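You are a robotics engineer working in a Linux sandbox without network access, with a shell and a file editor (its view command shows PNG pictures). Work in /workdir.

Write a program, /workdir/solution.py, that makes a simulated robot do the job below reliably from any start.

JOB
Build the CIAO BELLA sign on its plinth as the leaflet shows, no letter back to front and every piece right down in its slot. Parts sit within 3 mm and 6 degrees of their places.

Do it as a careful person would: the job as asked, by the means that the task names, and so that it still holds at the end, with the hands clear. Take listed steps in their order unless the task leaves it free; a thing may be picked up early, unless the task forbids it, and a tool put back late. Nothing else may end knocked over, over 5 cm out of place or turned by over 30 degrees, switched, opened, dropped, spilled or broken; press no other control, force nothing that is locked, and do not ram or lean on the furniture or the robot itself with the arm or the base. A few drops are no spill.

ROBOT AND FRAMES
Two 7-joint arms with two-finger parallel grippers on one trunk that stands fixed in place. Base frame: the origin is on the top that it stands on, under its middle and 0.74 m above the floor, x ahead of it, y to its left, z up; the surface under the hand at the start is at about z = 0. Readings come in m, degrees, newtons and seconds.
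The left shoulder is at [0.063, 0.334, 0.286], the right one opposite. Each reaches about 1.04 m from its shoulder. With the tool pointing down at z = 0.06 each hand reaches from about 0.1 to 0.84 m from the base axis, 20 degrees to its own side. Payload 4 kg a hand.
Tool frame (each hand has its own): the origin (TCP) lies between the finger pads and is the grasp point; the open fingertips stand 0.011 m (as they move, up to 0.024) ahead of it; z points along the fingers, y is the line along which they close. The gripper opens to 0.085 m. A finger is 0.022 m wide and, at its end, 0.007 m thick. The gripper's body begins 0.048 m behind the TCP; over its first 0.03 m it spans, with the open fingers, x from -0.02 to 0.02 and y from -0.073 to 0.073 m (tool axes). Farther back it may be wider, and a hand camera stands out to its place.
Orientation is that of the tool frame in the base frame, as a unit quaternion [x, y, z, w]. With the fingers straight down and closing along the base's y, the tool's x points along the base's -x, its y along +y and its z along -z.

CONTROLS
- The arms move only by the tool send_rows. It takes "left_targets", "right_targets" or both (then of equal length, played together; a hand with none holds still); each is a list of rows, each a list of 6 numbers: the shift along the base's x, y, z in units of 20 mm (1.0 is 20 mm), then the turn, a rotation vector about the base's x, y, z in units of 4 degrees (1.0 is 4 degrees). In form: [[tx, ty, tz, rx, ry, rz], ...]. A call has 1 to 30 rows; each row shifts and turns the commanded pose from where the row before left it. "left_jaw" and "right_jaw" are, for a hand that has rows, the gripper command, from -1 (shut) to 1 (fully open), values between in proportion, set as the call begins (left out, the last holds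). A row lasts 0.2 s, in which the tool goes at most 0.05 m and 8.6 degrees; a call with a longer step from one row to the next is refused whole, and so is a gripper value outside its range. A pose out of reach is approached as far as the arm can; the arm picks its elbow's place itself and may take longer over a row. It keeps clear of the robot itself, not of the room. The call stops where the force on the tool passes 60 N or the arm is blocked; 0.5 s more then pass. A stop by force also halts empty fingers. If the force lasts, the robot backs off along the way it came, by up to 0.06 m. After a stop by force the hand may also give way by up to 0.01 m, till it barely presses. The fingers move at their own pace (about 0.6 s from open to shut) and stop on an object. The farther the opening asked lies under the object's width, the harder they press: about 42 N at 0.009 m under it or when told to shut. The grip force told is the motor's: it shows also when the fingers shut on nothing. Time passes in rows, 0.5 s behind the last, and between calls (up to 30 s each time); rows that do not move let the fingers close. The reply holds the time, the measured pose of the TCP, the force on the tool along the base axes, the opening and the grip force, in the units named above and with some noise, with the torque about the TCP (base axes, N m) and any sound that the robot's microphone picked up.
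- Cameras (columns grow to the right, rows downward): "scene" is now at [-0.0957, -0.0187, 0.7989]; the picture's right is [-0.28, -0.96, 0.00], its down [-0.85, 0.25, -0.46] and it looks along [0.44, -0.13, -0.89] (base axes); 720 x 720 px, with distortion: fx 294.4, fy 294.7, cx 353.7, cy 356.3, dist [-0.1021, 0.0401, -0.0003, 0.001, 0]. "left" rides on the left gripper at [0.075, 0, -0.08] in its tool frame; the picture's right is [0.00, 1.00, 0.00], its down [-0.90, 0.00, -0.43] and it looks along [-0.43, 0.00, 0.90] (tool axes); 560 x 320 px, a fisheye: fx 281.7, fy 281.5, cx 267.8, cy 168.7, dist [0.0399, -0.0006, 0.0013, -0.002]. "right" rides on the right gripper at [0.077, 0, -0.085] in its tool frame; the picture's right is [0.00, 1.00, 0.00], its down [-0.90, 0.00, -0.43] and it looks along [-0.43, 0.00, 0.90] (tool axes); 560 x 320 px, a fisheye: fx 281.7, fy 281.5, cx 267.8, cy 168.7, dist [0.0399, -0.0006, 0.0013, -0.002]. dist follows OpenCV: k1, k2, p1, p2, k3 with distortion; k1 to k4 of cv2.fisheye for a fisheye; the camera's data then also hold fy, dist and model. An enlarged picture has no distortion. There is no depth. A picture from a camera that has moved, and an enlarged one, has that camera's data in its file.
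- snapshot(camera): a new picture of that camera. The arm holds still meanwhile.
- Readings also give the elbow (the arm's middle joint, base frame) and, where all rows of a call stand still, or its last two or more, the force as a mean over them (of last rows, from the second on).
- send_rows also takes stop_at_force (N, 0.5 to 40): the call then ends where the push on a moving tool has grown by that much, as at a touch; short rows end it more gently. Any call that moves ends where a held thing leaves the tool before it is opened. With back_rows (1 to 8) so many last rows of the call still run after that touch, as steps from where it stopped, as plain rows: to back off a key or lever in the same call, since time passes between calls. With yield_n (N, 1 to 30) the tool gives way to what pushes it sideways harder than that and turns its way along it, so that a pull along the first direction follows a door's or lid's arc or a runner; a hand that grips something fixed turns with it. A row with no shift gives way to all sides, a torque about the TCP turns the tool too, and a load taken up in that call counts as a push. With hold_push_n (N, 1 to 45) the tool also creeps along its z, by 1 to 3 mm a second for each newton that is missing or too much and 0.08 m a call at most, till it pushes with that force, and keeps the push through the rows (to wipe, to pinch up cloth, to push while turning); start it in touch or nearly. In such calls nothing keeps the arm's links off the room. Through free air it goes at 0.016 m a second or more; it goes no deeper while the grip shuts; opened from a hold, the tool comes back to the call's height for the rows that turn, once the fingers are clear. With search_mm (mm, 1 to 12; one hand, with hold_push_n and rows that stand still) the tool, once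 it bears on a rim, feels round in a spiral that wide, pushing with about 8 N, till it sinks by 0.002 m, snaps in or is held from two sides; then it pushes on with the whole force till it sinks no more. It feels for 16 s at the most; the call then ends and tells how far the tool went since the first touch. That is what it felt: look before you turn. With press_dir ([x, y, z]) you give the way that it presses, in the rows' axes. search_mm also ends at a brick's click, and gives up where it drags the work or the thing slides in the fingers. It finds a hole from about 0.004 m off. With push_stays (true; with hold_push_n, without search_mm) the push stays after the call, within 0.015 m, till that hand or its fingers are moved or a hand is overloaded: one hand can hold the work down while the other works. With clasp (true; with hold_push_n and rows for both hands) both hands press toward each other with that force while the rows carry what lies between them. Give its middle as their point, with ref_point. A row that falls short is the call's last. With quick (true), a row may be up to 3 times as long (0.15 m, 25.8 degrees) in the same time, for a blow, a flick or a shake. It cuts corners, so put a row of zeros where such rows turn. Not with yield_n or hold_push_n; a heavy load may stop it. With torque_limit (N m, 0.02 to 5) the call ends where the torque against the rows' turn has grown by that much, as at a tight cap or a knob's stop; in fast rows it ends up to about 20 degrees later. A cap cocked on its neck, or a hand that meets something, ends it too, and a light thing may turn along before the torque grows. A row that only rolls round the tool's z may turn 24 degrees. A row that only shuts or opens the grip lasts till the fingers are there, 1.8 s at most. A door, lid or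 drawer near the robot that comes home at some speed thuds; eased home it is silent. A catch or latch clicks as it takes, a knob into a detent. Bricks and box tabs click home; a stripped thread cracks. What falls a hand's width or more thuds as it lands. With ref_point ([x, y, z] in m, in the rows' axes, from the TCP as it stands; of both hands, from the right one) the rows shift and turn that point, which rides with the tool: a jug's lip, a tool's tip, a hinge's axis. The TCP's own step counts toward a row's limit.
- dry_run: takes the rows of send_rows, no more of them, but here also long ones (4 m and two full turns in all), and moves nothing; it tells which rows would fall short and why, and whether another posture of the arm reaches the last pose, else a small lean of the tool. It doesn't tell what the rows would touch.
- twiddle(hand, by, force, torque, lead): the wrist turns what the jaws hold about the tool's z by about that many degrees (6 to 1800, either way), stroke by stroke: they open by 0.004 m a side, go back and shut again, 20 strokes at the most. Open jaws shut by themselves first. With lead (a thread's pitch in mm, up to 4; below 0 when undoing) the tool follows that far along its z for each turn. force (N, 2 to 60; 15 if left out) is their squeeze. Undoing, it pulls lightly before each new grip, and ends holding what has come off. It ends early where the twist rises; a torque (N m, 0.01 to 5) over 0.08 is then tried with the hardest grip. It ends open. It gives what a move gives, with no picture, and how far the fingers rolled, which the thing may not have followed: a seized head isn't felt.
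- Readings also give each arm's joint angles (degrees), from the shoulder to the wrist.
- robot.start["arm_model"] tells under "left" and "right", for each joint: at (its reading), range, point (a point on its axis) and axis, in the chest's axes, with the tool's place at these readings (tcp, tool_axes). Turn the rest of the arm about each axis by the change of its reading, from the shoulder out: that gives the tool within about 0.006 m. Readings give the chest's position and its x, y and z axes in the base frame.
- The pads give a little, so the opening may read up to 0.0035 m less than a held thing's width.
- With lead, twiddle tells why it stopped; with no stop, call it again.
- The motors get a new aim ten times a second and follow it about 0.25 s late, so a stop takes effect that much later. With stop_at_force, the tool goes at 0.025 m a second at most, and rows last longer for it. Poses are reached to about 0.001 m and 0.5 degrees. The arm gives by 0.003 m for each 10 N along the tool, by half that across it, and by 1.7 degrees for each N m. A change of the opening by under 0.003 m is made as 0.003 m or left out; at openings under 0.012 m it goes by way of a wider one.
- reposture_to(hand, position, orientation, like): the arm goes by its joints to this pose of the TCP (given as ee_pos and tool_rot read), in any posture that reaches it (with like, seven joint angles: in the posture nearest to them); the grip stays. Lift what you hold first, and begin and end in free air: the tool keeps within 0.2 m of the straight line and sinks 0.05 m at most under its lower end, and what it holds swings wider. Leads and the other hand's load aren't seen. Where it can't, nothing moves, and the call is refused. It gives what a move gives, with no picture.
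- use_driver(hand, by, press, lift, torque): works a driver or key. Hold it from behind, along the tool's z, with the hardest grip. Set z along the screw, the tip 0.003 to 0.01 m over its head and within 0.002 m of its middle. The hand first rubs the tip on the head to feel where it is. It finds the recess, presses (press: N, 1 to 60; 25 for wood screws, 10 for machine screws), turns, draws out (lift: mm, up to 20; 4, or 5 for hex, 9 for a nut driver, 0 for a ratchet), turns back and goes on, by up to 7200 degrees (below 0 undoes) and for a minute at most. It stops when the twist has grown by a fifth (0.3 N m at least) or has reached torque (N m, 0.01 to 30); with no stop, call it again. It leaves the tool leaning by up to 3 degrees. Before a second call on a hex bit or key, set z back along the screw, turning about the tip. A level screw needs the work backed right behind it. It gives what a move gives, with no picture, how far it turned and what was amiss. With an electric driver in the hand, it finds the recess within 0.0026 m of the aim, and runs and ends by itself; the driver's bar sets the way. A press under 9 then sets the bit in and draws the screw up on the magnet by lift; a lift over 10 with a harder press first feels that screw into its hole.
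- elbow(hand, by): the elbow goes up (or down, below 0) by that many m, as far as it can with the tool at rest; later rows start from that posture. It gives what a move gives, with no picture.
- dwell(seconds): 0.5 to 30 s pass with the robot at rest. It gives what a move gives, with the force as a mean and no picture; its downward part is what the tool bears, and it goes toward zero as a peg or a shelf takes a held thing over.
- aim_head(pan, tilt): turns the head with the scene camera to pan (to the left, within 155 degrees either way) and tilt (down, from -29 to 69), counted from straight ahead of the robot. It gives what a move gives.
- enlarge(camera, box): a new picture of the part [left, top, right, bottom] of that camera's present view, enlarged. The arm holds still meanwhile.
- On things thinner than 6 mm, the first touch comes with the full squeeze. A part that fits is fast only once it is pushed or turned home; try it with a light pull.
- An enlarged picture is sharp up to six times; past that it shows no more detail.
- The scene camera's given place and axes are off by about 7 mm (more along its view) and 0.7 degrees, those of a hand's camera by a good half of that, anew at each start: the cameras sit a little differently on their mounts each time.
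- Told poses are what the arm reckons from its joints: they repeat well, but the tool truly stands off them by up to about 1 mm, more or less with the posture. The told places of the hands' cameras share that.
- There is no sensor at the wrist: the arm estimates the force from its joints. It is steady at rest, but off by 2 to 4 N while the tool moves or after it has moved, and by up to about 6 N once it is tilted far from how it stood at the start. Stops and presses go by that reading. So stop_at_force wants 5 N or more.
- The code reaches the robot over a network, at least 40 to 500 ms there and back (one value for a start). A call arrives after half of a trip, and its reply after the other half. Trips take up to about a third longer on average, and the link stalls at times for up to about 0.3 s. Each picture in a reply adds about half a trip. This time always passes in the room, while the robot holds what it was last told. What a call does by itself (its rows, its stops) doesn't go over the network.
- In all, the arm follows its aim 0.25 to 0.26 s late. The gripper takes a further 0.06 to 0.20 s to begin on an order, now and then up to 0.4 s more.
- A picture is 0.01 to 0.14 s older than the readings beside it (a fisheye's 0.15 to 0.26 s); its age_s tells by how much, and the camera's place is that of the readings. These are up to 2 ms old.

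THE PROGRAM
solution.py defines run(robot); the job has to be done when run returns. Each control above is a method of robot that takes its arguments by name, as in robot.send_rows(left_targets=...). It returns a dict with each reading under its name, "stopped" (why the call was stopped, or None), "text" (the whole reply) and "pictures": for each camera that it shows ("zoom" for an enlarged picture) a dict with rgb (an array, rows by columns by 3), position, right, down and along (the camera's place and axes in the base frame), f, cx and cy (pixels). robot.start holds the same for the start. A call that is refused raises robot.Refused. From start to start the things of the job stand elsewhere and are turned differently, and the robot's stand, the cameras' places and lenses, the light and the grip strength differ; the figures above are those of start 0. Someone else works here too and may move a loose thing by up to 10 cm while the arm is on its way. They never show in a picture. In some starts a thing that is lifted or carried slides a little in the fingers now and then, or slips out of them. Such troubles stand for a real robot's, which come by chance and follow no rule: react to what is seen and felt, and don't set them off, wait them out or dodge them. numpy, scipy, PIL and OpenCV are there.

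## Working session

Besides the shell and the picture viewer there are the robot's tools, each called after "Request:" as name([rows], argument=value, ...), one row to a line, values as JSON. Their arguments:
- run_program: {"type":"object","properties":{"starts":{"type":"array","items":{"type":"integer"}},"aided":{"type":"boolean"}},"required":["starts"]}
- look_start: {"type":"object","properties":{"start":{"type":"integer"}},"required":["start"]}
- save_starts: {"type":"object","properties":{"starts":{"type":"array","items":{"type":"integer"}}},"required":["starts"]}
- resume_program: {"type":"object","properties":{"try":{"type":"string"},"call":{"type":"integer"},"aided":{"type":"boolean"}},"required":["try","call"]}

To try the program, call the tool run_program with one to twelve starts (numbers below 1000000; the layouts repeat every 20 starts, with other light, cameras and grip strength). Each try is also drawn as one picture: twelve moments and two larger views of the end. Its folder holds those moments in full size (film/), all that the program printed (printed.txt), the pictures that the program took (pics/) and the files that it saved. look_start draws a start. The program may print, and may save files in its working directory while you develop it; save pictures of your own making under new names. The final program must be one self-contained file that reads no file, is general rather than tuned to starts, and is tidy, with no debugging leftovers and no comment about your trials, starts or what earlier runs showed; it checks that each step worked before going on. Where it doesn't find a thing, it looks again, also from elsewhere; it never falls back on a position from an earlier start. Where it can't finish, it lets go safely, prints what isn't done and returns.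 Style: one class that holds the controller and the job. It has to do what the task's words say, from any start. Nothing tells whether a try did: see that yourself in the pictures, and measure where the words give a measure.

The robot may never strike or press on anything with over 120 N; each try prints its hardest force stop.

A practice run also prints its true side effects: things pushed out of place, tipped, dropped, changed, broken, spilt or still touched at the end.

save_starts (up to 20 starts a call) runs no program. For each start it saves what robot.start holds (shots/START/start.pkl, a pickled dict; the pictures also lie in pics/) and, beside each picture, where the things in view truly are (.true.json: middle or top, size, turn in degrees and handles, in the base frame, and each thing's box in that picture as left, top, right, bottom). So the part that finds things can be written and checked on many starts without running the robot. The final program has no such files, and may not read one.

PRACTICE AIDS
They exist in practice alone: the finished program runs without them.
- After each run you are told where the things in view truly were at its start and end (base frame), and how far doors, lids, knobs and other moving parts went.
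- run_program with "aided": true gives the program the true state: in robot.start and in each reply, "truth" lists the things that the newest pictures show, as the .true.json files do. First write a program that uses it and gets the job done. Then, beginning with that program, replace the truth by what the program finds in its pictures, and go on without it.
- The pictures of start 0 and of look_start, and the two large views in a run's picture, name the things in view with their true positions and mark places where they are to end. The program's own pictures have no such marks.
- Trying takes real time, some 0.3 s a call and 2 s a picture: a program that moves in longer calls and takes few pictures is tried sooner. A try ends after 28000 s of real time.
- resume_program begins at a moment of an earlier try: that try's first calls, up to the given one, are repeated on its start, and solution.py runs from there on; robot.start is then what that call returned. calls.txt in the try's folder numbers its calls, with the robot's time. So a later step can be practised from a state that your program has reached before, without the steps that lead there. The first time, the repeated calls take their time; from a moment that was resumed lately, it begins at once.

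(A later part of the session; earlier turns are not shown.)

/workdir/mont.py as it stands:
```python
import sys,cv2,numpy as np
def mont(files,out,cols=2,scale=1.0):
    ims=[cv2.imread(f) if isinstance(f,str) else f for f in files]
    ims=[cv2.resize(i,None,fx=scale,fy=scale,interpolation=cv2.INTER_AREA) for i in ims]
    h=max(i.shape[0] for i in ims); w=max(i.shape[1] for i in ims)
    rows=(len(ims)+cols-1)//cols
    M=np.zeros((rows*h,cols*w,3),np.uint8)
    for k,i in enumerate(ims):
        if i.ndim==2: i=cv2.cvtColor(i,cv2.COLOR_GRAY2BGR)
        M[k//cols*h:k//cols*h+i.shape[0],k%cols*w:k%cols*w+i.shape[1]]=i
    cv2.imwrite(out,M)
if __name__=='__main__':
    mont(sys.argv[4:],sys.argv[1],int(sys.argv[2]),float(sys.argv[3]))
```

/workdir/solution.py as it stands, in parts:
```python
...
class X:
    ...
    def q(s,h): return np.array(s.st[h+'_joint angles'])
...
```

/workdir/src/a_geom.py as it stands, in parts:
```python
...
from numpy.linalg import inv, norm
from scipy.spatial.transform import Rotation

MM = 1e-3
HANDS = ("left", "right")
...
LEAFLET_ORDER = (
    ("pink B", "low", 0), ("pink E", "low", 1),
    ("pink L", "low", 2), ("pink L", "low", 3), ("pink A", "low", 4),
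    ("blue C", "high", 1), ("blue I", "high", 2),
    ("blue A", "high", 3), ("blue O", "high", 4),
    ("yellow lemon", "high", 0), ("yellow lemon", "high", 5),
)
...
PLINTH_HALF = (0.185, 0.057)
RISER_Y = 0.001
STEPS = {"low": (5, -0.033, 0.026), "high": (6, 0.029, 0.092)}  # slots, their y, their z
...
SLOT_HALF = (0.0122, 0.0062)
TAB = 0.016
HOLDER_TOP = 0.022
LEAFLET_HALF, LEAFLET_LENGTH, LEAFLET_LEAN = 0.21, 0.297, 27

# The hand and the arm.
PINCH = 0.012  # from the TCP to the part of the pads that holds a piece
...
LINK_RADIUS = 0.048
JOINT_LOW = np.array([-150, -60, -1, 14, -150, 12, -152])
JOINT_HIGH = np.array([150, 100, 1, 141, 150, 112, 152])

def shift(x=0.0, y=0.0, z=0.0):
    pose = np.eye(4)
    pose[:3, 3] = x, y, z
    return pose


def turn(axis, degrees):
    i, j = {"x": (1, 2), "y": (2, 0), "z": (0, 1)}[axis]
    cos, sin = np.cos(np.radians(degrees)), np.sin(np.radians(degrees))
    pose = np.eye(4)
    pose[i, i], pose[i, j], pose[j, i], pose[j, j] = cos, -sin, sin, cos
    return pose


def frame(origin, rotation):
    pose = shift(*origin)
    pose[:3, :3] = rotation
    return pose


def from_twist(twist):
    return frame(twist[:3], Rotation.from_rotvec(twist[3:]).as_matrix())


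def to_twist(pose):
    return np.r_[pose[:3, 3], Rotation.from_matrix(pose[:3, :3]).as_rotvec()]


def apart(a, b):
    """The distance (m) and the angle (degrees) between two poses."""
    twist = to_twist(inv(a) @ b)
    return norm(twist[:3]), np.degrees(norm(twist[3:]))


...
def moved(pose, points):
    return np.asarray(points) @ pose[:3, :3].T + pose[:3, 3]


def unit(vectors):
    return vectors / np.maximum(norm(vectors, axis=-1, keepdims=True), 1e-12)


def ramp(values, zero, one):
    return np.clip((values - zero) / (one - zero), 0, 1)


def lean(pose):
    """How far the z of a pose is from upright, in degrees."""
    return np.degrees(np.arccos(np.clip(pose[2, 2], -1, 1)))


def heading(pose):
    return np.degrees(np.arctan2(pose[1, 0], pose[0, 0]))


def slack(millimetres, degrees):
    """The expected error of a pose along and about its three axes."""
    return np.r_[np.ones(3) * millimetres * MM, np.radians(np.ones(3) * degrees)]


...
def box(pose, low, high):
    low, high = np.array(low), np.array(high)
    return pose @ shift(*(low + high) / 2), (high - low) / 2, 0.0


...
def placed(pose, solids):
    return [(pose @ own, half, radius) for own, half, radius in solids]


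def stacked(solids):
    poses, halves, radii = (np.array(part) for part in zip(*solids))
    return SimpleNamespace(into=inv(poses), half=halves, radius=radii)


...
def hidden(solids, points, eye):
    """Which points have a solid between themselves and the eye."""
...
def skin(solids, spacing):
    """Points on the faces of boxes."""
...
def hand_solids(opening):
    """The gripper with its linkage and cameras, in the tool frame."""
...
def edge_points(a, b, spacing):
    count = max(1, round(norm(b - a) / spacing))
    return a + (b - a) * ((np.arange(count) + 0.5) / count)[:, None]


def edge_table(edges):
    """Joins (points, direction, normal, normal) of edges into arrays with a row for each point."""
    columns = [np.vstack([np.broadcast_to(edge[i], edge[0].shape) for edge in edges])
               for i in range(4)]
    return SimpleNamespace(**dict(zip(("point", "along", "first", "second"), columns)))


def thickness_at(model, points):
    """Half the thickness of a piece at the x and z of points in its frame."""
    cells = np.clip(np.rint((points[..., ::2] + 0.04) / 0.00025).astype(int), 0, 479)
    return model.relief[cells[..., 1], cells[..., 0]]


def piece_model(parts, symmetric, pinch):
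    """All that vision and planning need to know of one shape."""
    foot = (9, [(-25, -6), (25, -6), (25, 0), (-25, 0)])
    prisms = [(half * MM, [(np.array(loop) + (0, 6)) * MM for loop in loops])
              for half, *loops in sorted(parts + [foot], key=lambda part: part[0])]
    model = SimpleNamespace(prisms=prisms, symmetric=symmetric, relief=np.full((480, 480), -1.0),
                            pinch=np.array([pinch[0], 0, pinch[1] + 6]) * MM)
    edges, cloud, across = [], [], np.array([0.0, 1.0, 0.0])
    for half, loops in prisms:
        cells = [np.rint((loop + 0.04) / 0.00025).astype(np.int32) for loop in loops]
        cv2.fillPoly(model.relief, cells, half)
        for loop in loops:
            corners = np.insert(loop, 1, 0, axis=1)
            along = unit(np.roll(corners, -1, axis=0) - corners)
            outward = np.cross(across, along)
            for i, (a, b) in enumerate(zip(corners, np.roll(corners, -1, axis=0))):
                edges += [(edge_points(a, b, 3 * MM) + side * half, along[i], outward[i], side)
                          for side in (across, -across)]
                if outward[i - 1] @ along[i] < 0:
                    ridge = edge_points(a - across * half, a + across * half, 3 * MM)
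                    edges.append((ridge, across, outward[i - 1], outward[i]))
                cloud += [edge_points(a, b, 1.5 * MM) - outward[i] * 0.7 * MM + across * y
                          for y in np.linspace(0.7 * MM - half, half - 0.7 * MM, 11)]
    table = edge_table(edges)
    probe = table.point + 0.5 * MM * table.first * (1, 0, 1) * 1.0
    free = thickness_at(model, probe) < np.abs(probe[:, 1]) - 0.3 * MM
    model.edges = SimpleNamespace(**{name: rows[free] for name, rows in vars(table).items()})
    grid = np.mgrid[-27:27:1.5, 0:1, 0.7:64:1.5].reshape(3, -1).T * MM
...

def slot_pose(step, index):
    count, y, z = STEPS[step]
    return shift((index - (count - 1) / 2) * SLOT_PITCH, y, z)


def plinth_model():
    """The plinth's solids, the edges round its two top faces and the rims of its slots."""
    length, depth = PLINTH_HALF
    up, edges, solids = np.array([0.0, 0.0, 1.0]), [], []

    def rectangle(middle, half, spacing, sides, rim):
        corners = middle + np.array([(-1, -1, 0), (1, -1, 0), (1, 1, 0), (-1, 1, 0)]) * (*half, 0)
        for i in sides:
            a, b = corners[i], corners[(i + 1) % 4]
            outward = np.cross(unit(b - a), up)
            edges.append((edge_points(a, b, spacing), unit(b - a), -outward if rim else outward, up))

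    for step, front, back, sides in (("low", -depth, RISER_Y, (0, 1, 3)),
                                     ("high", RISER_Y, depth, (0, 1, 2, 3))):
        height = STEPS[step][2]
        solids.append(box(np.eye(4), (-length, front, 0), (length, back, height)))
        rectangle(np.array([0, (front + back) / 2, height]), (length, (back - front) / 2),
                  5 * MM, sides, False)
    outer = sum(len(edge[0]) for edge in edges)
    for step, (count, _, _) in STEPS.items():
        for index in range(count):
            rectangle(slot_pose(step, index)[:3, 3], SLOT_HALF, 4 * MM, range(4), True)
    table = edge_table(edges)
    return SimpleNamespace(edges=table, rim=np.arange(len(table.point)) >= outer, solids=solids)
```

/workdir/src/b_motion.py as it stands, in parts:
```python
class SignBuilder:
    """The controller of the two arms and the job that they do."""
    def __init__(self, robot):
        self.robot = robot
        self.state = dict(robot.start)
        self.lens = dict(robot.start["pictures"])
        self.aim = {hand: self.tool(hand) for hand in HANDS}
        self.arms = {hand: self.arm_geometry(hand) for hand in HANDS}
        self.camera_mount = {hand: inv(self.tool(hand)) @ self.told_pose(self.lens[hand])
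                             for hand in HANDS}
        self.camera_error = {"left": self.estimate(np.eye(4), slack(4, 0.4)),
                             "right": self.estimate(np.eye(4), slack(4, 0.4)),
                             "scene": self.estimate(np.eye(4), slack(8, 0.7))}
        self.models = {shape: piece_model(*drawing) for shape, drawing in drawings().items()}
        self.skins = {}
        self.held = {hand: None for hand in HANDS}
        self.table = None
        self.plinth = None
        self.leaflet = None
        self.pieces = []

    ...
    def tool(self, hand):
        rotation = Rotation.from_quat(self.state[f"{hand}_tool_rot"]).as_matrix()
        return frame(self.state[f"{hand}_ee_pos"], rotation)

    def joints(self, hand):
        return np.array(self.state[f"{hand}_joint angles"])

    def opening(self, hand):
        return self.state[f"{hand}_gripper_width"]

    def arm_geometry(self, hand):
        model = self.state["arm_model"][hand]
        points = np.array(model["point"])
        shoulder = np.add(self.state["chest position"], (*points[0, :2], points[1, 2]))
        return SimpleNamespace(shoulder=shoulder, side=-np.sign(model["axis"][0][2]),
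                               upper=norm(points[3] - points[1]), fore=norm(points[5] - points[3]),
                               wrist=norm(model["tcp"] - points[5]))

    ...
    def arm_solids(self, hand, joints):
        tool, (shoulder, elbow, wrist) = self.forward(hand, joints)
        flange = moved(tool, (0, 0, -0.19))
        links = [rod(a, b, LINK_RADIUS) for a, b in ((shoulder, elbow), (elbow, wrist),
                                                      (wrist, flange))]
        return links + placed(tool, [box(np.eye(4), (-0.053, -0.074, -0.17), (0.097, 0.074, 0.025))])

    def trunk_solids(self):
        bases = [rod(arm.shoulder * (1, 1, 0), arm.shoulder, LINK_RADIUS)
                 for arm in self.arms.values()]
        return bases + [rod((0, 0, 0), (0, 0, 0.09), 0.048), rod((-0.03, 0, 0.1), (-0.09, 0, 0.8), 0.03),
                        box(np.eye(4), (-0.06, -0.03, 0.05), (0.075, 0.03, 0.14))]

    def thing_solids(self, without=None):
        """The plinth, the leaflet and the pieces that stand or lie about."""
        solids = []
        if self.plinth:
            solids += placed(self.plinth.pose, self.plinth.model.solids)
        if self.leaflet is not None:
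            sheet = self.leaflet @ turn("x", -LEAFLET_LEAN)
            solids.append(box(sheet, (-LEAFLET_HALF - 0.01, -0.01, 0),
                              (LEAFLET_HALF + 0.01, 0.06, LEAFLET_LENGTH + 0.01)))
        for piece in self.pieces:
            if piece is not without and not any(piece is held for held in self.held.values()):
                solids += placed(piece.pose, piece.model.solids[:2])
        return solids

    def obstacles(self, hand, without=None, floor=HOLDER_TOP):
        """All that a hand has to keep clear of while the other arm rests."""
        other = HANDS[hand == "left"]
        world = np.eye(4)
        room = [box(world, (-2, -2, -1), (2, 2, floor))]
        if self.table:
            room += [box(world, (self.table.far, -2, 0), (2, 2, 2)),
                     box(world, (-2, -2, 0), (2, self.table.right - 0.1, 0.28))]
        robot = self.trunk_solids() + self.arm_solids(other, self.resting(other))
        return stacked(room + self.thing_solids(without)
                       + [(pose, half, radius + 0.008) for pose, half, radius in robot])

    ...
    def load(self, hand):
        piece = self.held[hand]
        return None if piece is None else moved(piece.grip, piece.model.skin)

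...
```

View /workdir/runs/007_start9/pics/031_zoom.png

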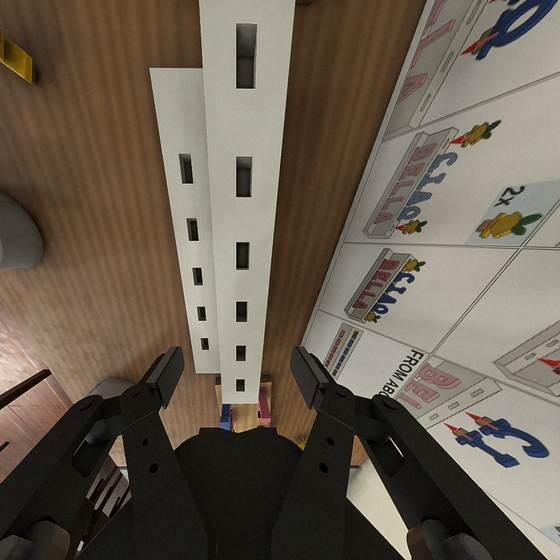

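```bash
cd /workdir && python3 - <<'EOF'
s=open('src/a_geom.py').read()
i=s.index('def edge_table(edges):')
j=s.index('def slot_pose(step, index):')
s=s[:i]+'''def edge_table(edges):
    """Joins edges into arrays with a row for each point. An edge is (points, its direction,
    the normals of its two faces, the direction away from the body)."""
    names = ("point", "along", "first", "second", "away")
    return SimpleNamespace(**{
        name: np.vstack([np.broadcast_to(edge[i], edge[0].shape) for edge in edges])
        for i, name in enumerate(names)})


def subset(table, keep):
    return SimpleNamespace(**{name: rows[keep] for name, rows in vars(table).items()})


def inside(relief, points):
    """Which points lie in a piece, given the map of its half thickness over x and z."""
    cells = np.clip(np.rint((points[..., ::2] + 0.04) / RELIEF_CELL).astype(int), 0, len(relief) - 1)
    return np.abs(points[..., 1]) < relief[cells[..., 1], cells[..., 0]]


def piece_model(parts, symmetric, pinch):
    """All that vision and planning need to know of one shape."""
    foot = (9, [(-25, -6), (25, -6), (25, 0), (-25, 0)])
    prisms = [(half * MM, [(np.array(loop) + (0, 6)) * MM for loop in loops])
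              for half, *loops in parts + [foot]]
    relief, edges, across = np.zeros((480, 480)), [], np.array([0.0, 1.0, 0.0])
    for half, loops in prisms:
        cells = [np.rint((loop + 0.04) / RELIEF_CELL).astype(np.int32) for loop in loops]
        relief = np.maximum(relief, cv2.fillPoly(np.zeros_like(relief), cells, half - 0.3 * MM))
        for loop in loops:
            corners = np.insert(loop, 1, 0, axis=1)
            along = unit(np.roll(corners, -1, axis=0) - corners)
            outward = np.cross(across, along)
            for i, (a, b) in enumerate(zip(corners, np.roll(corners, -1, axis=0))):
                edges += [(edge_points(a, b, 3 * MM) + side * half, along[i], outward[i], side,
                           outward[i] + side) for side in (across, -across)]
                if outward[i - 1] @ along[i] < 0:
                    ridge = edge_points(a - across * half, a + across * half, 3 * MM)
                    edges.append((ridge, across, outward[i - 1], outward[i],
                                  outward[i - 1] + outward[i]))
    table = edge_table(edges)
    covered = inside(relief, table.point + 0.6 * MM * table.first - 0.5 * MM * table.second)
    outline = np.vstack([loops[0] for _, loops in prisms[:-1]])
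    (left, _), (right, top) = outline.min(axis=0), outline.max(axis=0)
    own = np.eye(4)
    solids = [box(own, (left, -0.008, 0.006), (right, 0.008, top)),
              box(own, (-0.025, -0.009, 0), (0.025, 0.009, 0.006)),
              box(own, (-0.012, -0.006, -TAB), (0.012, 0.006, 0))]
    return SimpleNamespace(
        prisms=prisms, edges=subset(table, ~covered), relief=cv2.erode(relief, np.ones((5, 5))),
        solids=solids, skin=skin(solids, 0.01), symmetric=symmetric, top=top,
        middle=np.array([0, 0, top / 2]), pinch=np.array([pinch[0], 0, pinch[1] + 6]) * MM)


'''+s[j:]
i=s.index('def plinth_model():')
s=s[:i]+'''def plinth_model():
    """The plinth's solids, the edges of its top faces and slots, and pairs of points on and
    beside it of which the first looks whiter."""
    length, depth = PLINTH_HALF
    up, edges, solids, pairs = np.array([0.0, 0.0, 1.0]), [], [], []

    def rectangle(middle, half, spacing, sides, sign):
        corners = middle + np.array([(-1, -1, 0), (1, -1, 0), (1, 1, 0), (-1, 1, 0)]) * (*half, 0)
        for i in sides:
            a, b = corners[i], corners[(i + 1) % 4]
            away = sign * np.cross(unit(b - a), up)
            edges.append((edge_points(a, b, spacing), unit(b - a), away, up, away))

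    for step, front, back, sides in (("low", -depth, RISER_Y, (0, 1, 3)),
                                     ("high", RISER_Y, depth, (0, 1, 2, 3))):
        count, y, z = STEPS[step]
        solids.append(box(np.eye(4), (-length, front, 0), (length, back, z)))
        rectangle(np.array([0, (front + back) / 2, z]), (length, (back - front) / 2),
                  5 * MM, sides, 1)
        for index in range(count):
            slot = slot_pose(step, index)[:3, 3]
            rectangle(slot, SLOT_HALF, 4 * MM, range(4), -1)
            pairs += [(slot + (side * 0.018, 0, 0), slot + (side * 0.007, 0, 0)) for side in (-1, 1)]
        pairs += [((side * (length - 0.005), y + dy, z), (side * (length + 0.01), y + dy, z))
                  for side in (-1, 1) for dy in (-0.012, 0.012)]
    for x in np.linspace(-0.174, 0.174, 7):
        pairs += [((x, depth - 0.005, STEPS["high"][2]), (x, depth + 0.006, STEPS["high"][2])),
                  ((x, 0.005 - depth, STEPS["low"][2]), (x, -depth - 0.012, 0))]
    return SimpleNamespace(edges=edge_table(edges), solids=solids, pairs=np.array(pairs), relief=None)


def leaflet_pairs():
    """Pairs of points just within and just without the border of the leaning leaflet."""
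    pairs = [((side * (LEAFLET_HALF - 0.005), 0, z), (side * (LEAFLET_HALF + 0.007), 0, z))
             for side in (-1, 1) for z in np.linspace(0.02, LEAFLET_LENGTH - 0.02, 8)]
    for x in np.linspace(-0.19, 0.19, 8):
        pairs += [((x, 0, 0.006), (x, 0, -0.008)),
                  ((x, 0, LEAFLET_LENGTH - 0.006), (x, 0, LEAFLET_LENGTH + 0.008))]
    return moved(turn("x", -LEAFLET_LEAN), pairs)


# Pictures.

def estimate(pose, expected_error, pivot=(0, 0, 0), **more):
    """A pose that pictures may correct, by about the expected error at a pivot in its frame."""
    lever = np.eye(6)
    lever[:3, 3:] = np.cross(pivot, np.eye(3))
    return SimpleNamespace(pose=pose, prior=pose, weight=lever / expected_error[:, None], **more)


def expect(thing, pose, expected_error, pivot=(0, 0, 0)):
    vars(thing).update(vars(estimate(pose, expected_error, pivot)))


def told_pose(picture):
    axes = np.column_stack([picture["right"], picture["down"], picture["along"]])
    return frame(picture["position"], Rotation.from_matrix(axes).as_matrix())


def to_pixels(view, points):
    """Where an undistorted picture shows points that are given in the camera's frame."""
    return points[..., :2] / np.maximum(points[..., 2:], 1e-3) * view.f + view.centre


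def to_rays(view, pixels):
    return np.insert((pixels - view.centre) / view.f, 2, 1, axis=-1)


def sampled(image, pixels, outside=0.0):
    return cv2.remap(image, pixels.astype(np.float32), None, cv2.INTER_LINEAR,
                     borderValue=(outside,) * 3)


def colour_share(rgb, colour):
    """How surely each pixel has one of the colours of the job, from 0 to 1."""
    hue, saturation, value = cv2.split(cv2.cvtColor(rgb, cv2.COLOR_RGB2HSV))
    share = 0
    for low, high, palest in COLOURS[colour]:
        off = np.abs((hue - (low + high) / 2 + 180) % 360 - 180) - (high - low) / 2
        share = np.maximum(share, ramp(off, 4, -4) * ramp(saturation, palest - 0.05, palest + 0.05))
    return (share * ramp(value, 12, 24)).astype(np.float32)


def silhouette(model, to_camera, view, size):
    """The pixels that a piece covers."""
    image = np.zeros((size, size), np.uint8)
    for half, loops in model.prisms:
        faces = [[np.rint(16 * to_pixels(view, moved(to_camera, np.insert(loop, 1, y, axis=1))))
                  .astype(np.int32) for loop in loops] for y in (-half, half)]
        cv2.fillPoly(image, faces[0], 1, shift=4)
        for front, back in zip(*faces):
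            for wall in np.stack([front, np.roll(front, 1, 0), np.roll(back, 1, 0), back], axis=1):
                cv2.fillConvexPoly(image, wall, 1, shift=4)
    return image


def grown(mask, pixels):
    return cv2.dilate(mask, cv2.getStructuringElement(cv2.MORPH_ELLIPSE, (2 * pixels + 1,) * 2))
'''
s=s.replace('''HOLDER_TOP = 0.022
''','''HOLDER_TOP = 0.022
RELIEF_CELL = 0.00025
''').replace('''# The hand and the arm.''','''# Ranges of hue, each with the least saturation.
COLOURS = {"pink": [(-32, 11, 0.3)], "blue": [(195, 250, 0.33)],
           "yellow": [(36, 62, 0.78), (60, 150, 0.36)], "wood": [(17, 42, 0.36)]}

# The hand and the arm.''')
s=s.replace('''JOINT_LOW = np.array([-150, -60, -1, 14, -150, 12, -152])
JOINT_HIGH = np.array([150, 100, 1, 141, 150, 112, 152])''','''JOINT_LOW = np.array([-150, -60, -1, 14, -150, 12, -160])
JOINT_HIGH = np.array([150, 100, 1, 141, 150, 112, 160])''')
s=s.replace('''def slack(millimetres, degrees):
    """The expected error of a pose along and about its three axes."""''','''def error(millimetres, degrees):
    """The expected error of a pose along and about its three axes."""''')
open('src/a_geom.py','w').write(s)
s=open('src/b_motion.py').read()
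s=s.replace('self.told_pose(','told_pose(').replace('self.estimate(np.eye(4), slack(','estimate(np.eye(4), error(')
open('src/b_motion.py','w').write(s)
EOF
cat > src/c_vision.py <<'EOF'

    # ------------------------------------------------------------------ pictures

    def look(self, camera, centre=None, radius=0.07):
        """An undistorted picture of the ball round a point, or of all that a camera sees."""
        lens = self.lens[camera]
        size = np.array(lens["rgb"].shape[1::-1])
        low, high = np.zeros(2), size
        if centre is not None:
            told = told_pose(lens) if camera == "scene" else self.tool(camera) @ self.camera_mount[camera]
            ball = (moved(inv(told @ self.camera_error[camera].pose), centre)
                    + radius * unit(np.array(list(itertools.product((-1, 0, 1), repeat=3)))))
            angle = np.arctan2(norm(ball[:, :2], axis=1, keepdims=True), ball[:, 2:]).clip(0, 1.1)
            off_axis = angle if lens["model"] == "fisheye" else np.tan(angle)
            off_axis *= 1 + lens["dist"][0] * off_axis ** 2 + lens["dist"][1] * off_axis ** 4
            pixels = unit(ball[:, :2]) * off_axis * lens["f"] + (lens["cx"], lens["cy"])
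            half = np.minimum(max(np.ptp(pixels, axis=0).max(), size[0] / 6), size) / 2
            middle = np.clip((pixels.min(axis=0) + pixels.max(axis=0)) / 2, half, size - half)
            low, high = middle - half, middle + half
        picture = self.robot.enlarge(camera=camera, box=[int(v) for v in (*low, *high)])["pictures"]["zoom"]
        if camera == "scene":
            self.lens[camera] = lens | {key: picture[key] for key in ("position", "right", "down", "along")}
        solids = self.trunk_solids()
        for hand in HANDS:
            gripper = placed(self.tool(hand), hand_solids(self.opening(hand)))
            solids += self.arm_solids(hand, self.joints(hand))[:3] + gripper[:12 if hand == camera else None]
        return SimpleNamespace(
            camera=camera, told=told_pose(picture), error=estimate(np.eye(4), error(0.4, 0.06)),
            f=picture["f"], centre=np.array([picture["cx"], picture["cy"]]), solids=solids,
            rgb=cv2.GaussianBlur(picture["rgb"].astype(np.float32), (0, 0), 0.8))

    def eye(self, view):
        """The pose of the camera that took a picture, as far as it is known."""
        return view.told @ self.camera_error[view.camera].pose @ view.error.pose

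    def project(self, view, points):
        return to_pixels(view, moved(inv(self.eye(view)), points))

    def at_height(self, view, pixels, height):
        """The points at a height that pixels show."""
        eye = self.eye(view)
        rays = to_rays(view, pixels) @ eye[:3, :3].T
        return eye[:3, 3] + rays * (height - eye[2, 3]) / np.minimum(rays[..., 2:], -1e-3)

    def in_sight(self, view, points, pieces=()):
        """Which points are in a picture, behind neither the robot, the plinth, the leaflet nor
        one of the given pieces."""
        pixels = self.project(view, points)
        solids = view.solids + [(pose, half, -0.001) for pose, half, _ in self.thing_solids(pieces)]
        return (np.all((pixels > 3) & (pixels < len(view.rgb) - 4), axis=1)
                & ~hidden(solids, points, self.eye(view)[:3, 3]))

    # ------------------------------------------------------------------ fitting poses to edges

    def visible_edges(self, view, thing):
        """The edge points of a thing that a picture should show, and which are on its outline."""
        edges = thing.model.edges
        sight = unit(moved(inv(thing.pose), self.eye(view)[:3, 3]) - edges.point)
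        first, second = (np.sum(normal * sight, axis=1) > 0 for normal in (edges.first, edges.second))
        keep = (first != second) | (first & (np.sum(edges.first * edges.second, axis=1) < 0.8))
        keep &= np.abs(np.sum(edges.along * sight, axis=1)) < 0.96
        if thing.model.relief is not None:
            march = edges.point[:, None] + sight[:, None] * np.arange(1.5, 70, 1.5)[:, None] * MM
            keep &= ~inside(thing.model.relief, march).any(axis=1)
        others = [piece for piece in self.pieces if piece is not thing]
        keep[keep] = self.in_sight(view, moved(thing.pose, edges.point[keep]), others)
        return subset(SimpleNamespace(**vars(edges), outline=first != second), keep)

    def match_edges(self, view, thing, reach):
        """Seeks each edge point of a thing across its edge, within a reach (m). A point that is
        found gets the plane through the camera and the edge as seen."""
        edges = self.visible_edges(view, thing)
        if len(edges.point) == 0:
            return SimpleNamespace(point=edges.point, plane=edges.point, found=edges.outline, pixel=0)
        to_camera = inv(self.eye(view)) @ thing.pose
        pixels, ahead, away = (to_pixels(view, moved(to_camera, edges.point + 1e-4 * step))
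                               for step in (0, edges.along, edges.away))
        along = unit(ahead - pixels)
        across = along[:, ::-1] * (1, -1)
        across *= np.where(np.sum(across * (away - pixels), axis=1) < 0, -1, 1)[:, None]
        pixel = np.median(moved(to_camera, edges.point)[:, 2]) / view.f
        stride = max(0.5, reach / pixel / 24)
        count, margin = int(max(reach / pixel, 2) / stride), int(np.ceil(2 / stride)) + 1
        offsets = np.arange(-count - margin, count + margin + 1) * stride
        line = pixels[:, None] + across[:, None] * offsets[:, None]
        profile = sum(sampled(view.rgb, line + side * along[:, None]) for side in (-1.5, 0, 1.5)) / 3
        slope = gaussian_filter1d(profile, 1.5, axis=1, order=1)[:, margin:-margin]
        inner, outer = profile[:, :-2 * margin], profile[:, 2 * margin:]
        if thing.colour == "white":
            pale = ramp(inner.min(axis=2) / (inner.max(axis=2) + 1), 0.5, 0.62)
            strength = np.maximum(-slope[..., 2], 0) * pale
            contrast = pale * (inner - outer)[..., 2] / (inner[..., 2] + 20)
        else:
            share = colour_share(profile, thing.colour)
            own, beyond = share[:, :-2 * margin], share[:, 2 * margin:]
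            fitting = own * np.where(edges.outline[:, None], 1 - 0.75 * beyond, beyond)
            strength = norm(slope, axis=2) * fitting
            contrast = fitting * norm(inner - outer, axis=2) / (norm(inner, axis=2) + 30)
        rows = np.arange(len(pixels))
        best = np.argmax(strength * (1 - 0.5 * np.linspace(-1, 1, 2 * count + 1) ** 2), axis=1)
        sharpness = -slope[..., 2] if thing.colour == "white" else norm(slope, axis=2)
        for _ in range(3):
            nearby = np.clip(best[:, None] + (-1, 0, 1), 0, 2 * count)
            best = nearby[rows, np.argmax(sharpness[rows[:, None], nearby], axis=1)]
        before, peak, after = (sharpness[rows, np.clip(best + i, 0, 2 * count)] for i in (-1, 0, 1))
        offset = best - count + 0.5 * (after - before) / np.maximum(2 * peak - before - after, 1e-6)
        seen = pixels + across * np.clip(offset, -count, count)[:, None] * stride
        return SimpleNamespace(
            point=edges.point, plane=unit(np.cross(to_rays(view, seen), to_rays(view, seen + along))),
            found=(contrast[rows, best] > 0.035) & (best > 0) & (best < 2 * count), pixel=pixel)

    def fit(self, sightings, free, reaches):
        """Corrects the free estimates till the things lie on their edges in the pictures.
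        Sightings are (view, thing); the reaches (mm) say how far edges are sought in turn."""
        columns = {id(item): slice(6 * i, 6 * i + 6) for i, item in enumerate(free)}
        for reach in np.array(reaches) * MM:
            matches = [self.match_edges(view, thing, reach) for view, thing in sightings]
            for tolerance in reach * np.array([0.8, 0.4, 0.25]):
                rows = [block_diag(*(item.weight for item in free))]
                misses = [item.weight @ to_twist(inv(item.prior) @ item.pose) for item in free]
                for (view, thing), match in zip(sightings, matches):
                    to_camera = inv(self.eye(view)) @ thing.pose
                    own, plane = match.point[match.found], match.plane[match.found]
                    seen, normal = moved(to_camera, own), plane @ to_camera[:3, :3]
                    miss = np.sum(seen * plane, axis=1)
                    noise = np.hypot(0.7 * match.pixel, 0.4 * MM)
                    weight = 1 / noise / (1 + (miss / max(tolerance, 0.7 * noise)) ** 2)
                    by_camera = -np.hstack([plane, np.cross(seen, plane)])
                    block = np.zeros((len(miss), 6 * len(free)))
                    for item, slope in ((thing, np.hstack([normal, np.cross(own, normal)])),
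                                        (view.error, by_camera),
                                        (self.camera_error[view.camera], by_camera)):
                        if id(item) in columns:
                            block[:, columns[id(item)]] = slope
                    rows.append(block * weight[:, None])
                    misses.append(miss * weight)
                rows = np.vstack(rows)
                steps = np.linalg.solve(rows.T @ rows, -rows.T @ np.concatenate(misses))
                for item, step in zip(free, steps.reshape(-1, 6)):
                    item.pose = item.pose @ from_twist(step)

    def agreement(self, view, thing):
        """The share of a thing's visible edge points that lie on an edge in a picture."""
        match = self.match_edges(view, thing, 1.2 * MM)
        miss = np.sum(moved(inv(self.eye(view)) @ thing.pose, match.point) * match.plane, axis=1)
        return np.sum(match.found & (np.abs(miss) < 0.5 * MM + 0.5 * match.pixel)) / max(len(miss), 25)

    # ------------------------------------------------------------------ the table, plinth and leaflet

    def from_above(self, view, image, xs, ys, height):
        """An image laid out over the points of a level grid, with NaN where they are hidden."""
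        grid = np.stack(np.broadcast_arrays(xs[:, None], ys, height), axis=-1)
        coarse = grid[2::4, 2::4]
        seen = self.in_sight(view, coarse.reshape(-1, 3)).reshape(coarse.shape[:2])
        seen = cv2.resize(seen.astype(np.uint8), grid.shape[1::-1], interpolation=cv2.INTER_NEAREST)
        return np.where(seen, sampled(image, self.project(view, grid), np.nan), np.nan)

    def best_place(self, view, pairs, low, high, headings, cell):
        """The pose on the table, between two corners, at which the first point of each pair looks
        whiter than the second, and the share of pairs for which it does."""
        pad = int(norm(pairs[..., :2], axis=-1).max() / cell) + 2
        counts = (np.subtract(high, low) / cell).astype(int) + 1
        xs, ys = (start + np.arange(-pad, count + pad) * cell for start, count in zip(low, counts))
        whiteness = np.log(view.rgb.min(axis=2) + 10)
        pairs = pairs.round(4)
        layers = {z: self.from_above(view, whiteness, xs, ys, z + 0.0005) for z in set(pairs[..., 2].flat)}
        best = (-np.inf, None)
        for angle in headings:
            score = np.zeros(counts, np.float32)
            cells = np.rint(moved(turn("z", angle), pairs)[..., :2] / cell).astype(int) + pad
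            for pair, heights in zip(cells, pairs[..., 2]):
                white, dark = (layers[z][i:i + counts[0], j:j + counts[1]]
                               for (i, j), z in zip(pair, heights))
                score += np.nan_to_num(np.clip(white - dark, -0.2, 0.4))
            score = cv2.GaussianBlur(score, (0, 0), 0.8)
            i, j = np.unravel_index(np.argmax(score), counts)
            if score[i, j] > best[0]:
                best = (score[i, j], shift(xs[i + pad], ys[j + pad]) @ turn("z", angle))
        return best[1], best[0] / 0.4 / len(pairs)

    def find_table(self, view):
        """How far the wooden top reaches ahead and to either side."""
        xs, ys = np.arange(0.1, 1.1, 0.01), np.arange(-1.2, 1.2, 0.01)
        wood = self.from_above(view, colour_share(view.rgb, "wood"), xs, ys, 0.001)

        def first_bare(rows, places):
            bare = np.nansum(rows, axis=1) < 0.15 * np.sum(np.isfinite(rows), axis=1)
            runs = np.flatnonzero(np.convolve(bare, np.ones(4), "valid") == 4)
            return places[runs[0] if len(runs) else -1]

        left, right = (first_bare(wood[5:50].T[side], ys[side])
                       for side in (np.s_[120:], np.s_[120::-1]))
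        far = first_bare(wood[:, (ys > right) & (ys < left)], xs)
        return SimpleNamespace(far=far, left=left, right=right)

    def find_plinth(self, view):
        """Seeks the plinth all over the table. Returns whether it was found."""
        before, self.plinth = self.plinth, None
        model = plinth_model()
        pose, score = self.best_place(view, model.pairs, (0.1, self.table.right + 0.1),
                                      (self.table.far - 0.1, self.table.left - 0.1),
                                      np.arange(-136, -43, 2), 0.003)
        self.plinth = estimate(pose, error((10, 10, 1), (0.3, 0.3, 3)), model=model, colour="white")
        if score < 0.3:
            self.plinth = before
        return score >= 0.3

    def find_leaflet(self, view):
        self.leaflet = None
        pose, score = self.best_place(view, leaflet_pairs(), (0.2, self.table.right + 0.1),
                                      (self.table.far - 0.1, self.table.left - 0.1),
                                      np.arange(-130, -49, 2), 0.004)
        self.leaflet = pose if score > 0.15 else None
        return self.leaflet is not None

    # ------------------------------------------------------------------ the pieces

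    def window(self, view, spot, colour, pixel, ignore=None):
        """The part of a picture round a spot, at a given size of pixel (m): where it has a colour
        that no known piece accounts for, and where something else may stand in front."""
        size, eye = int(0.18 / pixel), self.eye(view)
        local = moved(inv(eye), spot)
        f = local[2] / pixel
        part = SimpleNamespace(f=f, centre=size / 2 - local[:2] / pixel, size=size, eye=eye)
        rays = to_rays(part, np.stack(np.meshgrid(*[np.arange(size)] * 2), axis=-1))
        rgb = sampled(view.rgb, to_pixels(view, rays))
        coarse = moved(eye, rays[2::4, 2::4] * local[2])
        coarse = self.raised(coarse, eye[:3, 3], spot[2])
        seen = self.in_sight(view, coarse.reshape(-1, 3)).reshape(coarse.shape[:2]).astype(np.uint8)
        blocked = 1 - cv2.resize(seen, (size, size), interpolation=cv2.INTER_NEAREST)
        for other in {"pink", "blue", "yellow"} - {colour}:
            blocked |= grown((colour_share(rgb, other) > 0.5).astype(np.uint8), 1)
        for piece in self.pieces:
            if piece is not ignore and norm(piece.pose[:3, 3] - spot) < 0.25:
                blocked |= grown(silhouette(piece.model, inv(eye) @ piece.pose, part, size), 1)
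        part.open = (1 - blocked).astype(np.float32)
        part.colour = colour_share(rgb, colour) * part.open
        return part

    @staticmethod
    def raised(points, eye, height):
        """Points drawn toward the eye till they are not under a height."""
        share = np.clip((height - points[..., 2:]) / (eye[2] - points[..., 2:]), 0, 1)
        return points + share * (eye - points)

    def misfit(self, view, piece):
        """The pixels that speak against a piece being where it is thought to be, as a share of
        those that it should cover, and how much of it is in sight."""
        part = self.window(view, moved(piece.pose, piece.model.middle), piece.colour, 0.7 * MM, piece)
        shape = silhouette(piece.model, inv(part.eye) @ piece.pose, part, part.size)
        hull = cv2.fillConvexPoly(np.zeros_like(shape), cv2.convexHull(cv2.findNonZero(shape)), 1)
        lacking = np.sum((1 - grown(1 - shape, 1)) * (part.open - part.colour))
        spilt = np.sum((grown(hull, 5) - grown(shape, 1)) * part.colour)
        shown = np.sum(shape * part.open)
        return (lacking + spilt) / (shown + 1), shown / shape.sum()

    def matches(self, view, spot, colour, shape, stances):
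        """Slides the silhouettes of a shape over the picture round a spot. Returns (score, pose)
        for each stance, which gives a piece's turn and height."""
        model = self.models[shape]
        part = self.window(view, spot, colour, 1.5 * MM)
        pixel, border, results = self.project(view, spot), 24, []
        for stance in stances:
            middle = moved(stance, model.middle)
            pose = shift(*self.at_height(view, pixel, middle[2]) - middle) @ stance
            drawn = silhouette(model, inv(part.eye) @ pose, part, part.size)[border:-border, border:-border]
            score = (cv2.matchTemplate(part.colour, (2.5 * drawn - 0.5 * grown(drawn, 3)).astype(np.float32),
                                       cv2.TM_CCORR)
                     - cv2.matchTemplate(part.open, drawn.astype(np.float32), cv2.TM_CCORR))
            _, best, _, place = cv2.minMaxLoc(score)
            there = pixel + (np.array(place) - border) * view.f / part.f
            results.append((best, shift(*self.at_height(view, there, middle[2]) - middle) @ stance))
        return results

    def recognise(self, view, spot, colour, stances, expected_error):
        """The pieces that a patch of colour might be, fitted to a picture, likeliest first."""
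        candidates = []
        for shape in sorted({kind.split()[1] for kind, _, _ in LEAFLET_ORDER if kind.startswith(colour)}):
            model, taken = self.models[shape], []
            for score, pose in sorted(self.matches(view, spot, colour, shape, stances(model)),
                                      key=lambda match: -match[0]):
                if len(taken) < 3 and all(self.turned(model, pose, other) > 40 for other in taken):
                    taken.append(pose)
                    candidates.append((score, estimate(
                        pose, expected_error, model.middle, kind=f"{colour} {shape}", colour=colour,
                        model=model, slot=None, grip=None, sure=False)))
        candidates.sort(key=lambda candidate: -candidate[0])
        pieces = [piece for score, piece in candidates[:7] if score > 0.55 * candidates[0][0]]
        for piece in pieces:
            self.fit([(view, piece)], [piece], (4, 3, 2, 1.2))
            misfit, piece.shown = self.misfit(view, piece)
            piece.doubt = misfit + 0.5 * (1 - self.agreement(view, piece))
        return sorted(pieces, key=lambda piece: piece.doubt)

    @staticmethod
    def turned(model, a, b):
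        """The angle between two poses of a piece, which may look the same from behind."""
        return min(apart(a, b @ turn("z", flip))[1] for flip in (0, 180)[:1 + model.symmetric])
EOF
python3 - <<'EOF'
s=open('/workdir/src/a_geom.py').read()
s=s.replace("from scipy.spatial.transform import Rotation","from scipy.linalg import block_diag\nfrom scipy.ndimage import gaussian_filter1d\nfrom scipy.spatial.transform import Rotation")
open('/workdir/src/a_geom.py','w').write(s)
s=open('/workdir/src/b_motion.py').read()
i=s.index('    def thing_solids'); j=s.index('    def obstacles')
s=s[:i]+'''    def thing_solids(self, pieces):
        """The plinth, the leaflet and the given pieces."""
        solids = [solid for piece in pieces for solid in placed(piece.pose, piece.model.solids[:2])]
        if self.plinth:
            solids += placed(self.plinth.pose, self.plinth.model.solids)
        if self.leaflet is not None:
            solids.append(box(self.leaflet @ turn("x", -LEAFLET_LEAN), (-LEAFLET_HALF - 0.005, -0.005, 0),
                              (LEAFLET_HALF + 0.005, 0.06, LEAFLET_LENGTH + 0.005)))
        return solids

'''+s[j:]
s=s.replace('''        return stacked(room + self.thing_solids(without)
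''','''        pieces = [piece for piece in self.pieces if piece is not without and piece.grip is None]
        return stacked(room + self.thing_solids(pieces)
''')
open('/workdir/src/b_motion.py','w').write(s)
EOF
cat > build.sh <<'EOF'
#!/bin/bash
# build.sh          -> solution.py (final) and dev/sol.py
# build.sh dev [f]  -> solution.py with the harness (and an experiment file) appended
cd /workdir
cat src/[a-z]_*.py > dev/sol.py
if [ "$1" = dev ]; then cat dev/sol.py dev/harness.py $2 > solution.py; elif [ "$1" = final ]; then cp dev/sol.py solution.py; fi
EOF
chmod +x build.sh; ./build.sh
cat > dev/off.py <<'EOF'
import sys,pickle,json,time
sys.path[:0]=['/workdir','/workdir/dev']
from sol import *
from mont import mont
np.set_printoptions(precision=3,suppress=True,linewidth=160)
class Fake:
    class Refused(Exception): pass
    def __init__(s,start): s.start=start
    def dry_run(s,**k): return {'text':'every row is in reach'}
def builder(n): return SignBuilder(Fake(pickle.load(open(f'/workdir/shots/{n%20}/start.pkl','rb'))))
def truth(n):
    T={}
    for c in ['scene','left','right']:
        for t in json.load(open(f'/workdir/shots/{n%20}/pics/000_{c}.true.json'))['things']: T[(t['name'],tuple(t['centre']))]=t
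    return list(T.values())
def kind_of(t):
    w=t['name'].split()
    return 'yellow lemon' if 'lemon' in w else f'{w[0]} {w[1].upper()}' if w[-1]=='letter' else None
def true_pieces(b,T):
    out=[]
    for t in T:
        k=kind_of(t)
        if k:
            pose=shift(*t['centre'][:2],t['foot_top_z'][0]+TAB)@turn('z',t['yaw'])
            out.append(estimate(pose,error((3,3,1),(.3,.3,3)),kind=k,colour=k.split()[0],model=b.models[k.split()[1]],slot=None,grip=None,sure=True))
    return out
def as_view(p,camera=None):
    return SimpleNamespace(camera=camera or p['cam'],told=told_pose(p),error=estimate(np.eye(4),error(.4,.06)),f=p['f'],centre=np.array([p['cx'],p['cy']]),solids=[box(np.eye(4),(5,5,5),(6,6,6))],rgb=cv2.GaussianBlur(p['rgb'].astype(np.float32),(0,0),.8))
def load_png(f,camera):
    p=json.load(open(f[:-4]+'.json')); p['rgb']=cv2.imread(f)[...,::-1]; return as_view(p,camera)
def overlay(b,view,things,text='',zoom=1):
    im=np.ascontiguousarray(view.rgb[...,::-1]).clip(0,255).astype(np.uint8)
    im=cv2.resize(im,None,fx=zoom,fy=zoom,interpolation=cv2.INTER_CUBIC)
    for th in things:
        m=b.match_edges(view,th,1.2*MM)
        if not len(m.point): continue
        miss=np.sum(moved(inv(b.eye(view))@th.pose,m.point)*m.plane,axis=1)
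        for u,f,e in zip(b.project(view,moved(th.pose,m.point)),m.found,miss):
            cv2.circle(im,tuple(int(v) for v in np.rint(((u+.5)*zoom-.5)*8)),10,(0,0,255) if not f else (0,255,0) if abs(e)<.3*MM+.3*m.pixel else (0,255,255),-1,cv2.LINE_AA,3)
    for i,t in enumerate(text.split('\n')): cv2.putText(im,t,(5,20+20*i),0,.6,(255,255,255),2)
    return im
EOF
cat > dev/t1.py <<'EOF'
from off import *
L=pickle.load(open('runs/005_start9/log.pkl','rb'))
b=builder(9); T=truth(9)
pl=[t for t in T if 'plinth' in t['name']][0]
b.plinth=estimate(shift(*pl['centre'][:2])@turn('z',-90),error((10,10,1),(.3,.3,3)),model=plinth_model(),colour='white')
V=[as_view(p) for p in L if p['tag']=='plinthz']
t=time.time()
b.fit([(v,b.plinth) for v in V],[b.plinth,b.camera_error['left']]+[v.error for v in V],(8,6,4,2,1.2,1))
print(time.time()-t,to_twist(b.camera_error['left'].pose)*1e3,b.plinth.pose[:3,3],heading(b.plinth.pose),lean(b.plinth.pose))
for v in V: print(to_twist(v.error.pose)*1e3,b.agreement(v,b.plinth))
mont([overlay(b,v,[b.plinth]) for v in V],'pics/a.png',3,1)
ims=[]
for p in L[10:22]:
    v=as_view(p)
    spot=b.at_height(v,np.array([280,280]),.055)
    P=true_pieces(b,T); tp=min(P,key=lambda q:norm(q.pose[:2,3]-spot[:2]))
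    t=time.time()
    seat=tp.pose[2,3]
    R=b.recognise(v,spot,tp.colour,lambda m:[shift(z=seat)@turn('z',a) for a in range(0,180 if m.symmetric else 360,15)],error((10,10,4),(1,1,15)))
    print(tp.kind,'%.2fs'%(time.time()-t),[(r.kind,round(r.doubt,2),round(b.turned(r.model,r.pose,tp.pose))) for r in R],(R[0].pose-tp.pose)[:3,3]*1e3,lean(R[0].pose))
    ims.append(overlay(b,v,R[:1]))
mont(ims,'pics/b.png',4,.85)
EOF
python3 dev/t1.py
```

```text
0.37576985359191895 [ 3.954  2.807  3.432  2.029  3.68  -0.105] [ 0.307 -0.059  0.   ] -89.78411681332675 0.24584151563616077
[ 0.08   0.234 -0.307 -0.259  0.054  0.192] 0.7553648068669528
[-0.031 -0.044 -0.019  0.014 -0.142  0.029] 0.9978540772532188
[ 0.013 -0.021  0.202  0.178  0.346 -0.121] 0.8508771929824561
[-0.033 -0.09   0.054  0.06  -0.094 -0.268] 0.759656652360515
[ 0.011 -0.052  0.104  0.053 -0.082  0.165] 0.8648068669527897
blue A 0.92s [('blue A', np.float64(0.15), 0), ('blue A', np.float64(0.52), 39), ('blue I', np.float64(0.52), 3), ('blue A', np.float64(0.56), 43), ('blue C', np.float64(0.56), 178), ('blue C', np.float64(0.56), 3), ('blue O', np.float64(0.64), 29)] [-3.36  -0.551 -1.634] 0.18599821149240364
blue O 0.90s [('blue O', np.float64(0.14), 1), ('blue C', np.float64(0.3), 3), ('blue C', np.float64(0.35), 179), ('blue A', np.float64(0.56), 1), ('blue O', np.float64(0.59), 48), ('blue O', np.float64(0.62), 36), ('blue C', np.float64(0.74), 48)] [-1.395 -0.099  0.848] 0.672239960777585
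pink E 1.03s [('pink E', np.float64(0.07), 1), ('pink B', np.float64(0.23), 1), ('pink E', np.float64(0.23), 180), ('pink B', np.float64(0.27), 180), ('pink A', np.float64(0.47), 1), ('pink B', np.float64(0.59), 140), ('pink E', np.float64(0.64), 52)] [-2.325 -0.288 -0.637] 0.5896631120278252
pink L 0.52s [('pink L', np.float64(0.05), 1)] [-3.715 -0.228 -2.14 ] 0.6772284806317526
blue C 0.90s [('blue C', np.float64(0.11), 1), ('blue O', np.float64(0.28), 3), ('blue C', np.float64(0.49), 178), ('blue A', np.float64(0.56), 1), ('blue I', np.float64(0.56), 2), ('blue C', np.float64(0.68), 42), ('blue A', np.float64(0.7), 38)] [-2.843 -0.087 -1.178] 0.8007486782826873
blue I 0.93s [('blue I', np.float64(0.13), 0), ('blue A', np.float64(0.51), 3), ('blue C', np.float64(0.52), 180), ('blue C', np.float64(0.54), 4), ('blue I', np.float64(0.68), 30), ('blue C', np.float64(0.69), 52), ('blue A', np.float64(0.75), 38)] [ 0.729 -0.087 -5.004] 0.13912084406870945
pink B 1.04s [('pink B', np.float64(0.06), 0), ('pink E', np.float64(0.29), 2), ('pink B', np.float64(0.31), 179), ('pink E', np.float64(0.32), 179), ('pink A', np.float64(0.43), 4), ('pink B', np.float64(0.58), 54), ('pink A', np.float64(0.62), 50)] [ 2.704 -0.216 -2.004] 0.19947185545506116
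pink L 0.52s [('pink L', np.float64(0.06), 1)] [ 2.142  0.042 -2.865] 0.44105939555665463
pink A 1.08s [('pink A', np.float64(0.12), 2), ('pink A', np.float64(0.45), 39), ('pink E', np.float64(0.48), 179), ('pink B', np.float64(0.49), 180), ('pink B', np.float64(0.5), 2), ('pink E', np.float64(0.52), 2), ('pink A', np.float64(0.52), 34)] [ 2.781 -0.588 -2.36 ] 0.45711661099700057
yellow lemon 0.34s [('yellow lemon', np.float64(0.3), 1), ('yellow lemon', np.float64(0.62), 37), ('yellow lemon', np.float64(0.69), 41)] [-1.565  4.462 -1.874] 0.5490067101929201
yellow lemon 0.24s [('yellow lemon', np.float64(0.14), 1), ('yellow lemon', np.float64(0.68), 36)] [-1.779  3.602 -0.982] 0.607506548705718
yellow lemon 0.35s [('yellow lemon', np.float64(0.24), 0), ('yellow lemon', np.float64(0.64), 38), ('yellow lemon', np.float64(0.71), 45)] [ 2.709 -4.697  0.213] 0.4115894447719166
```

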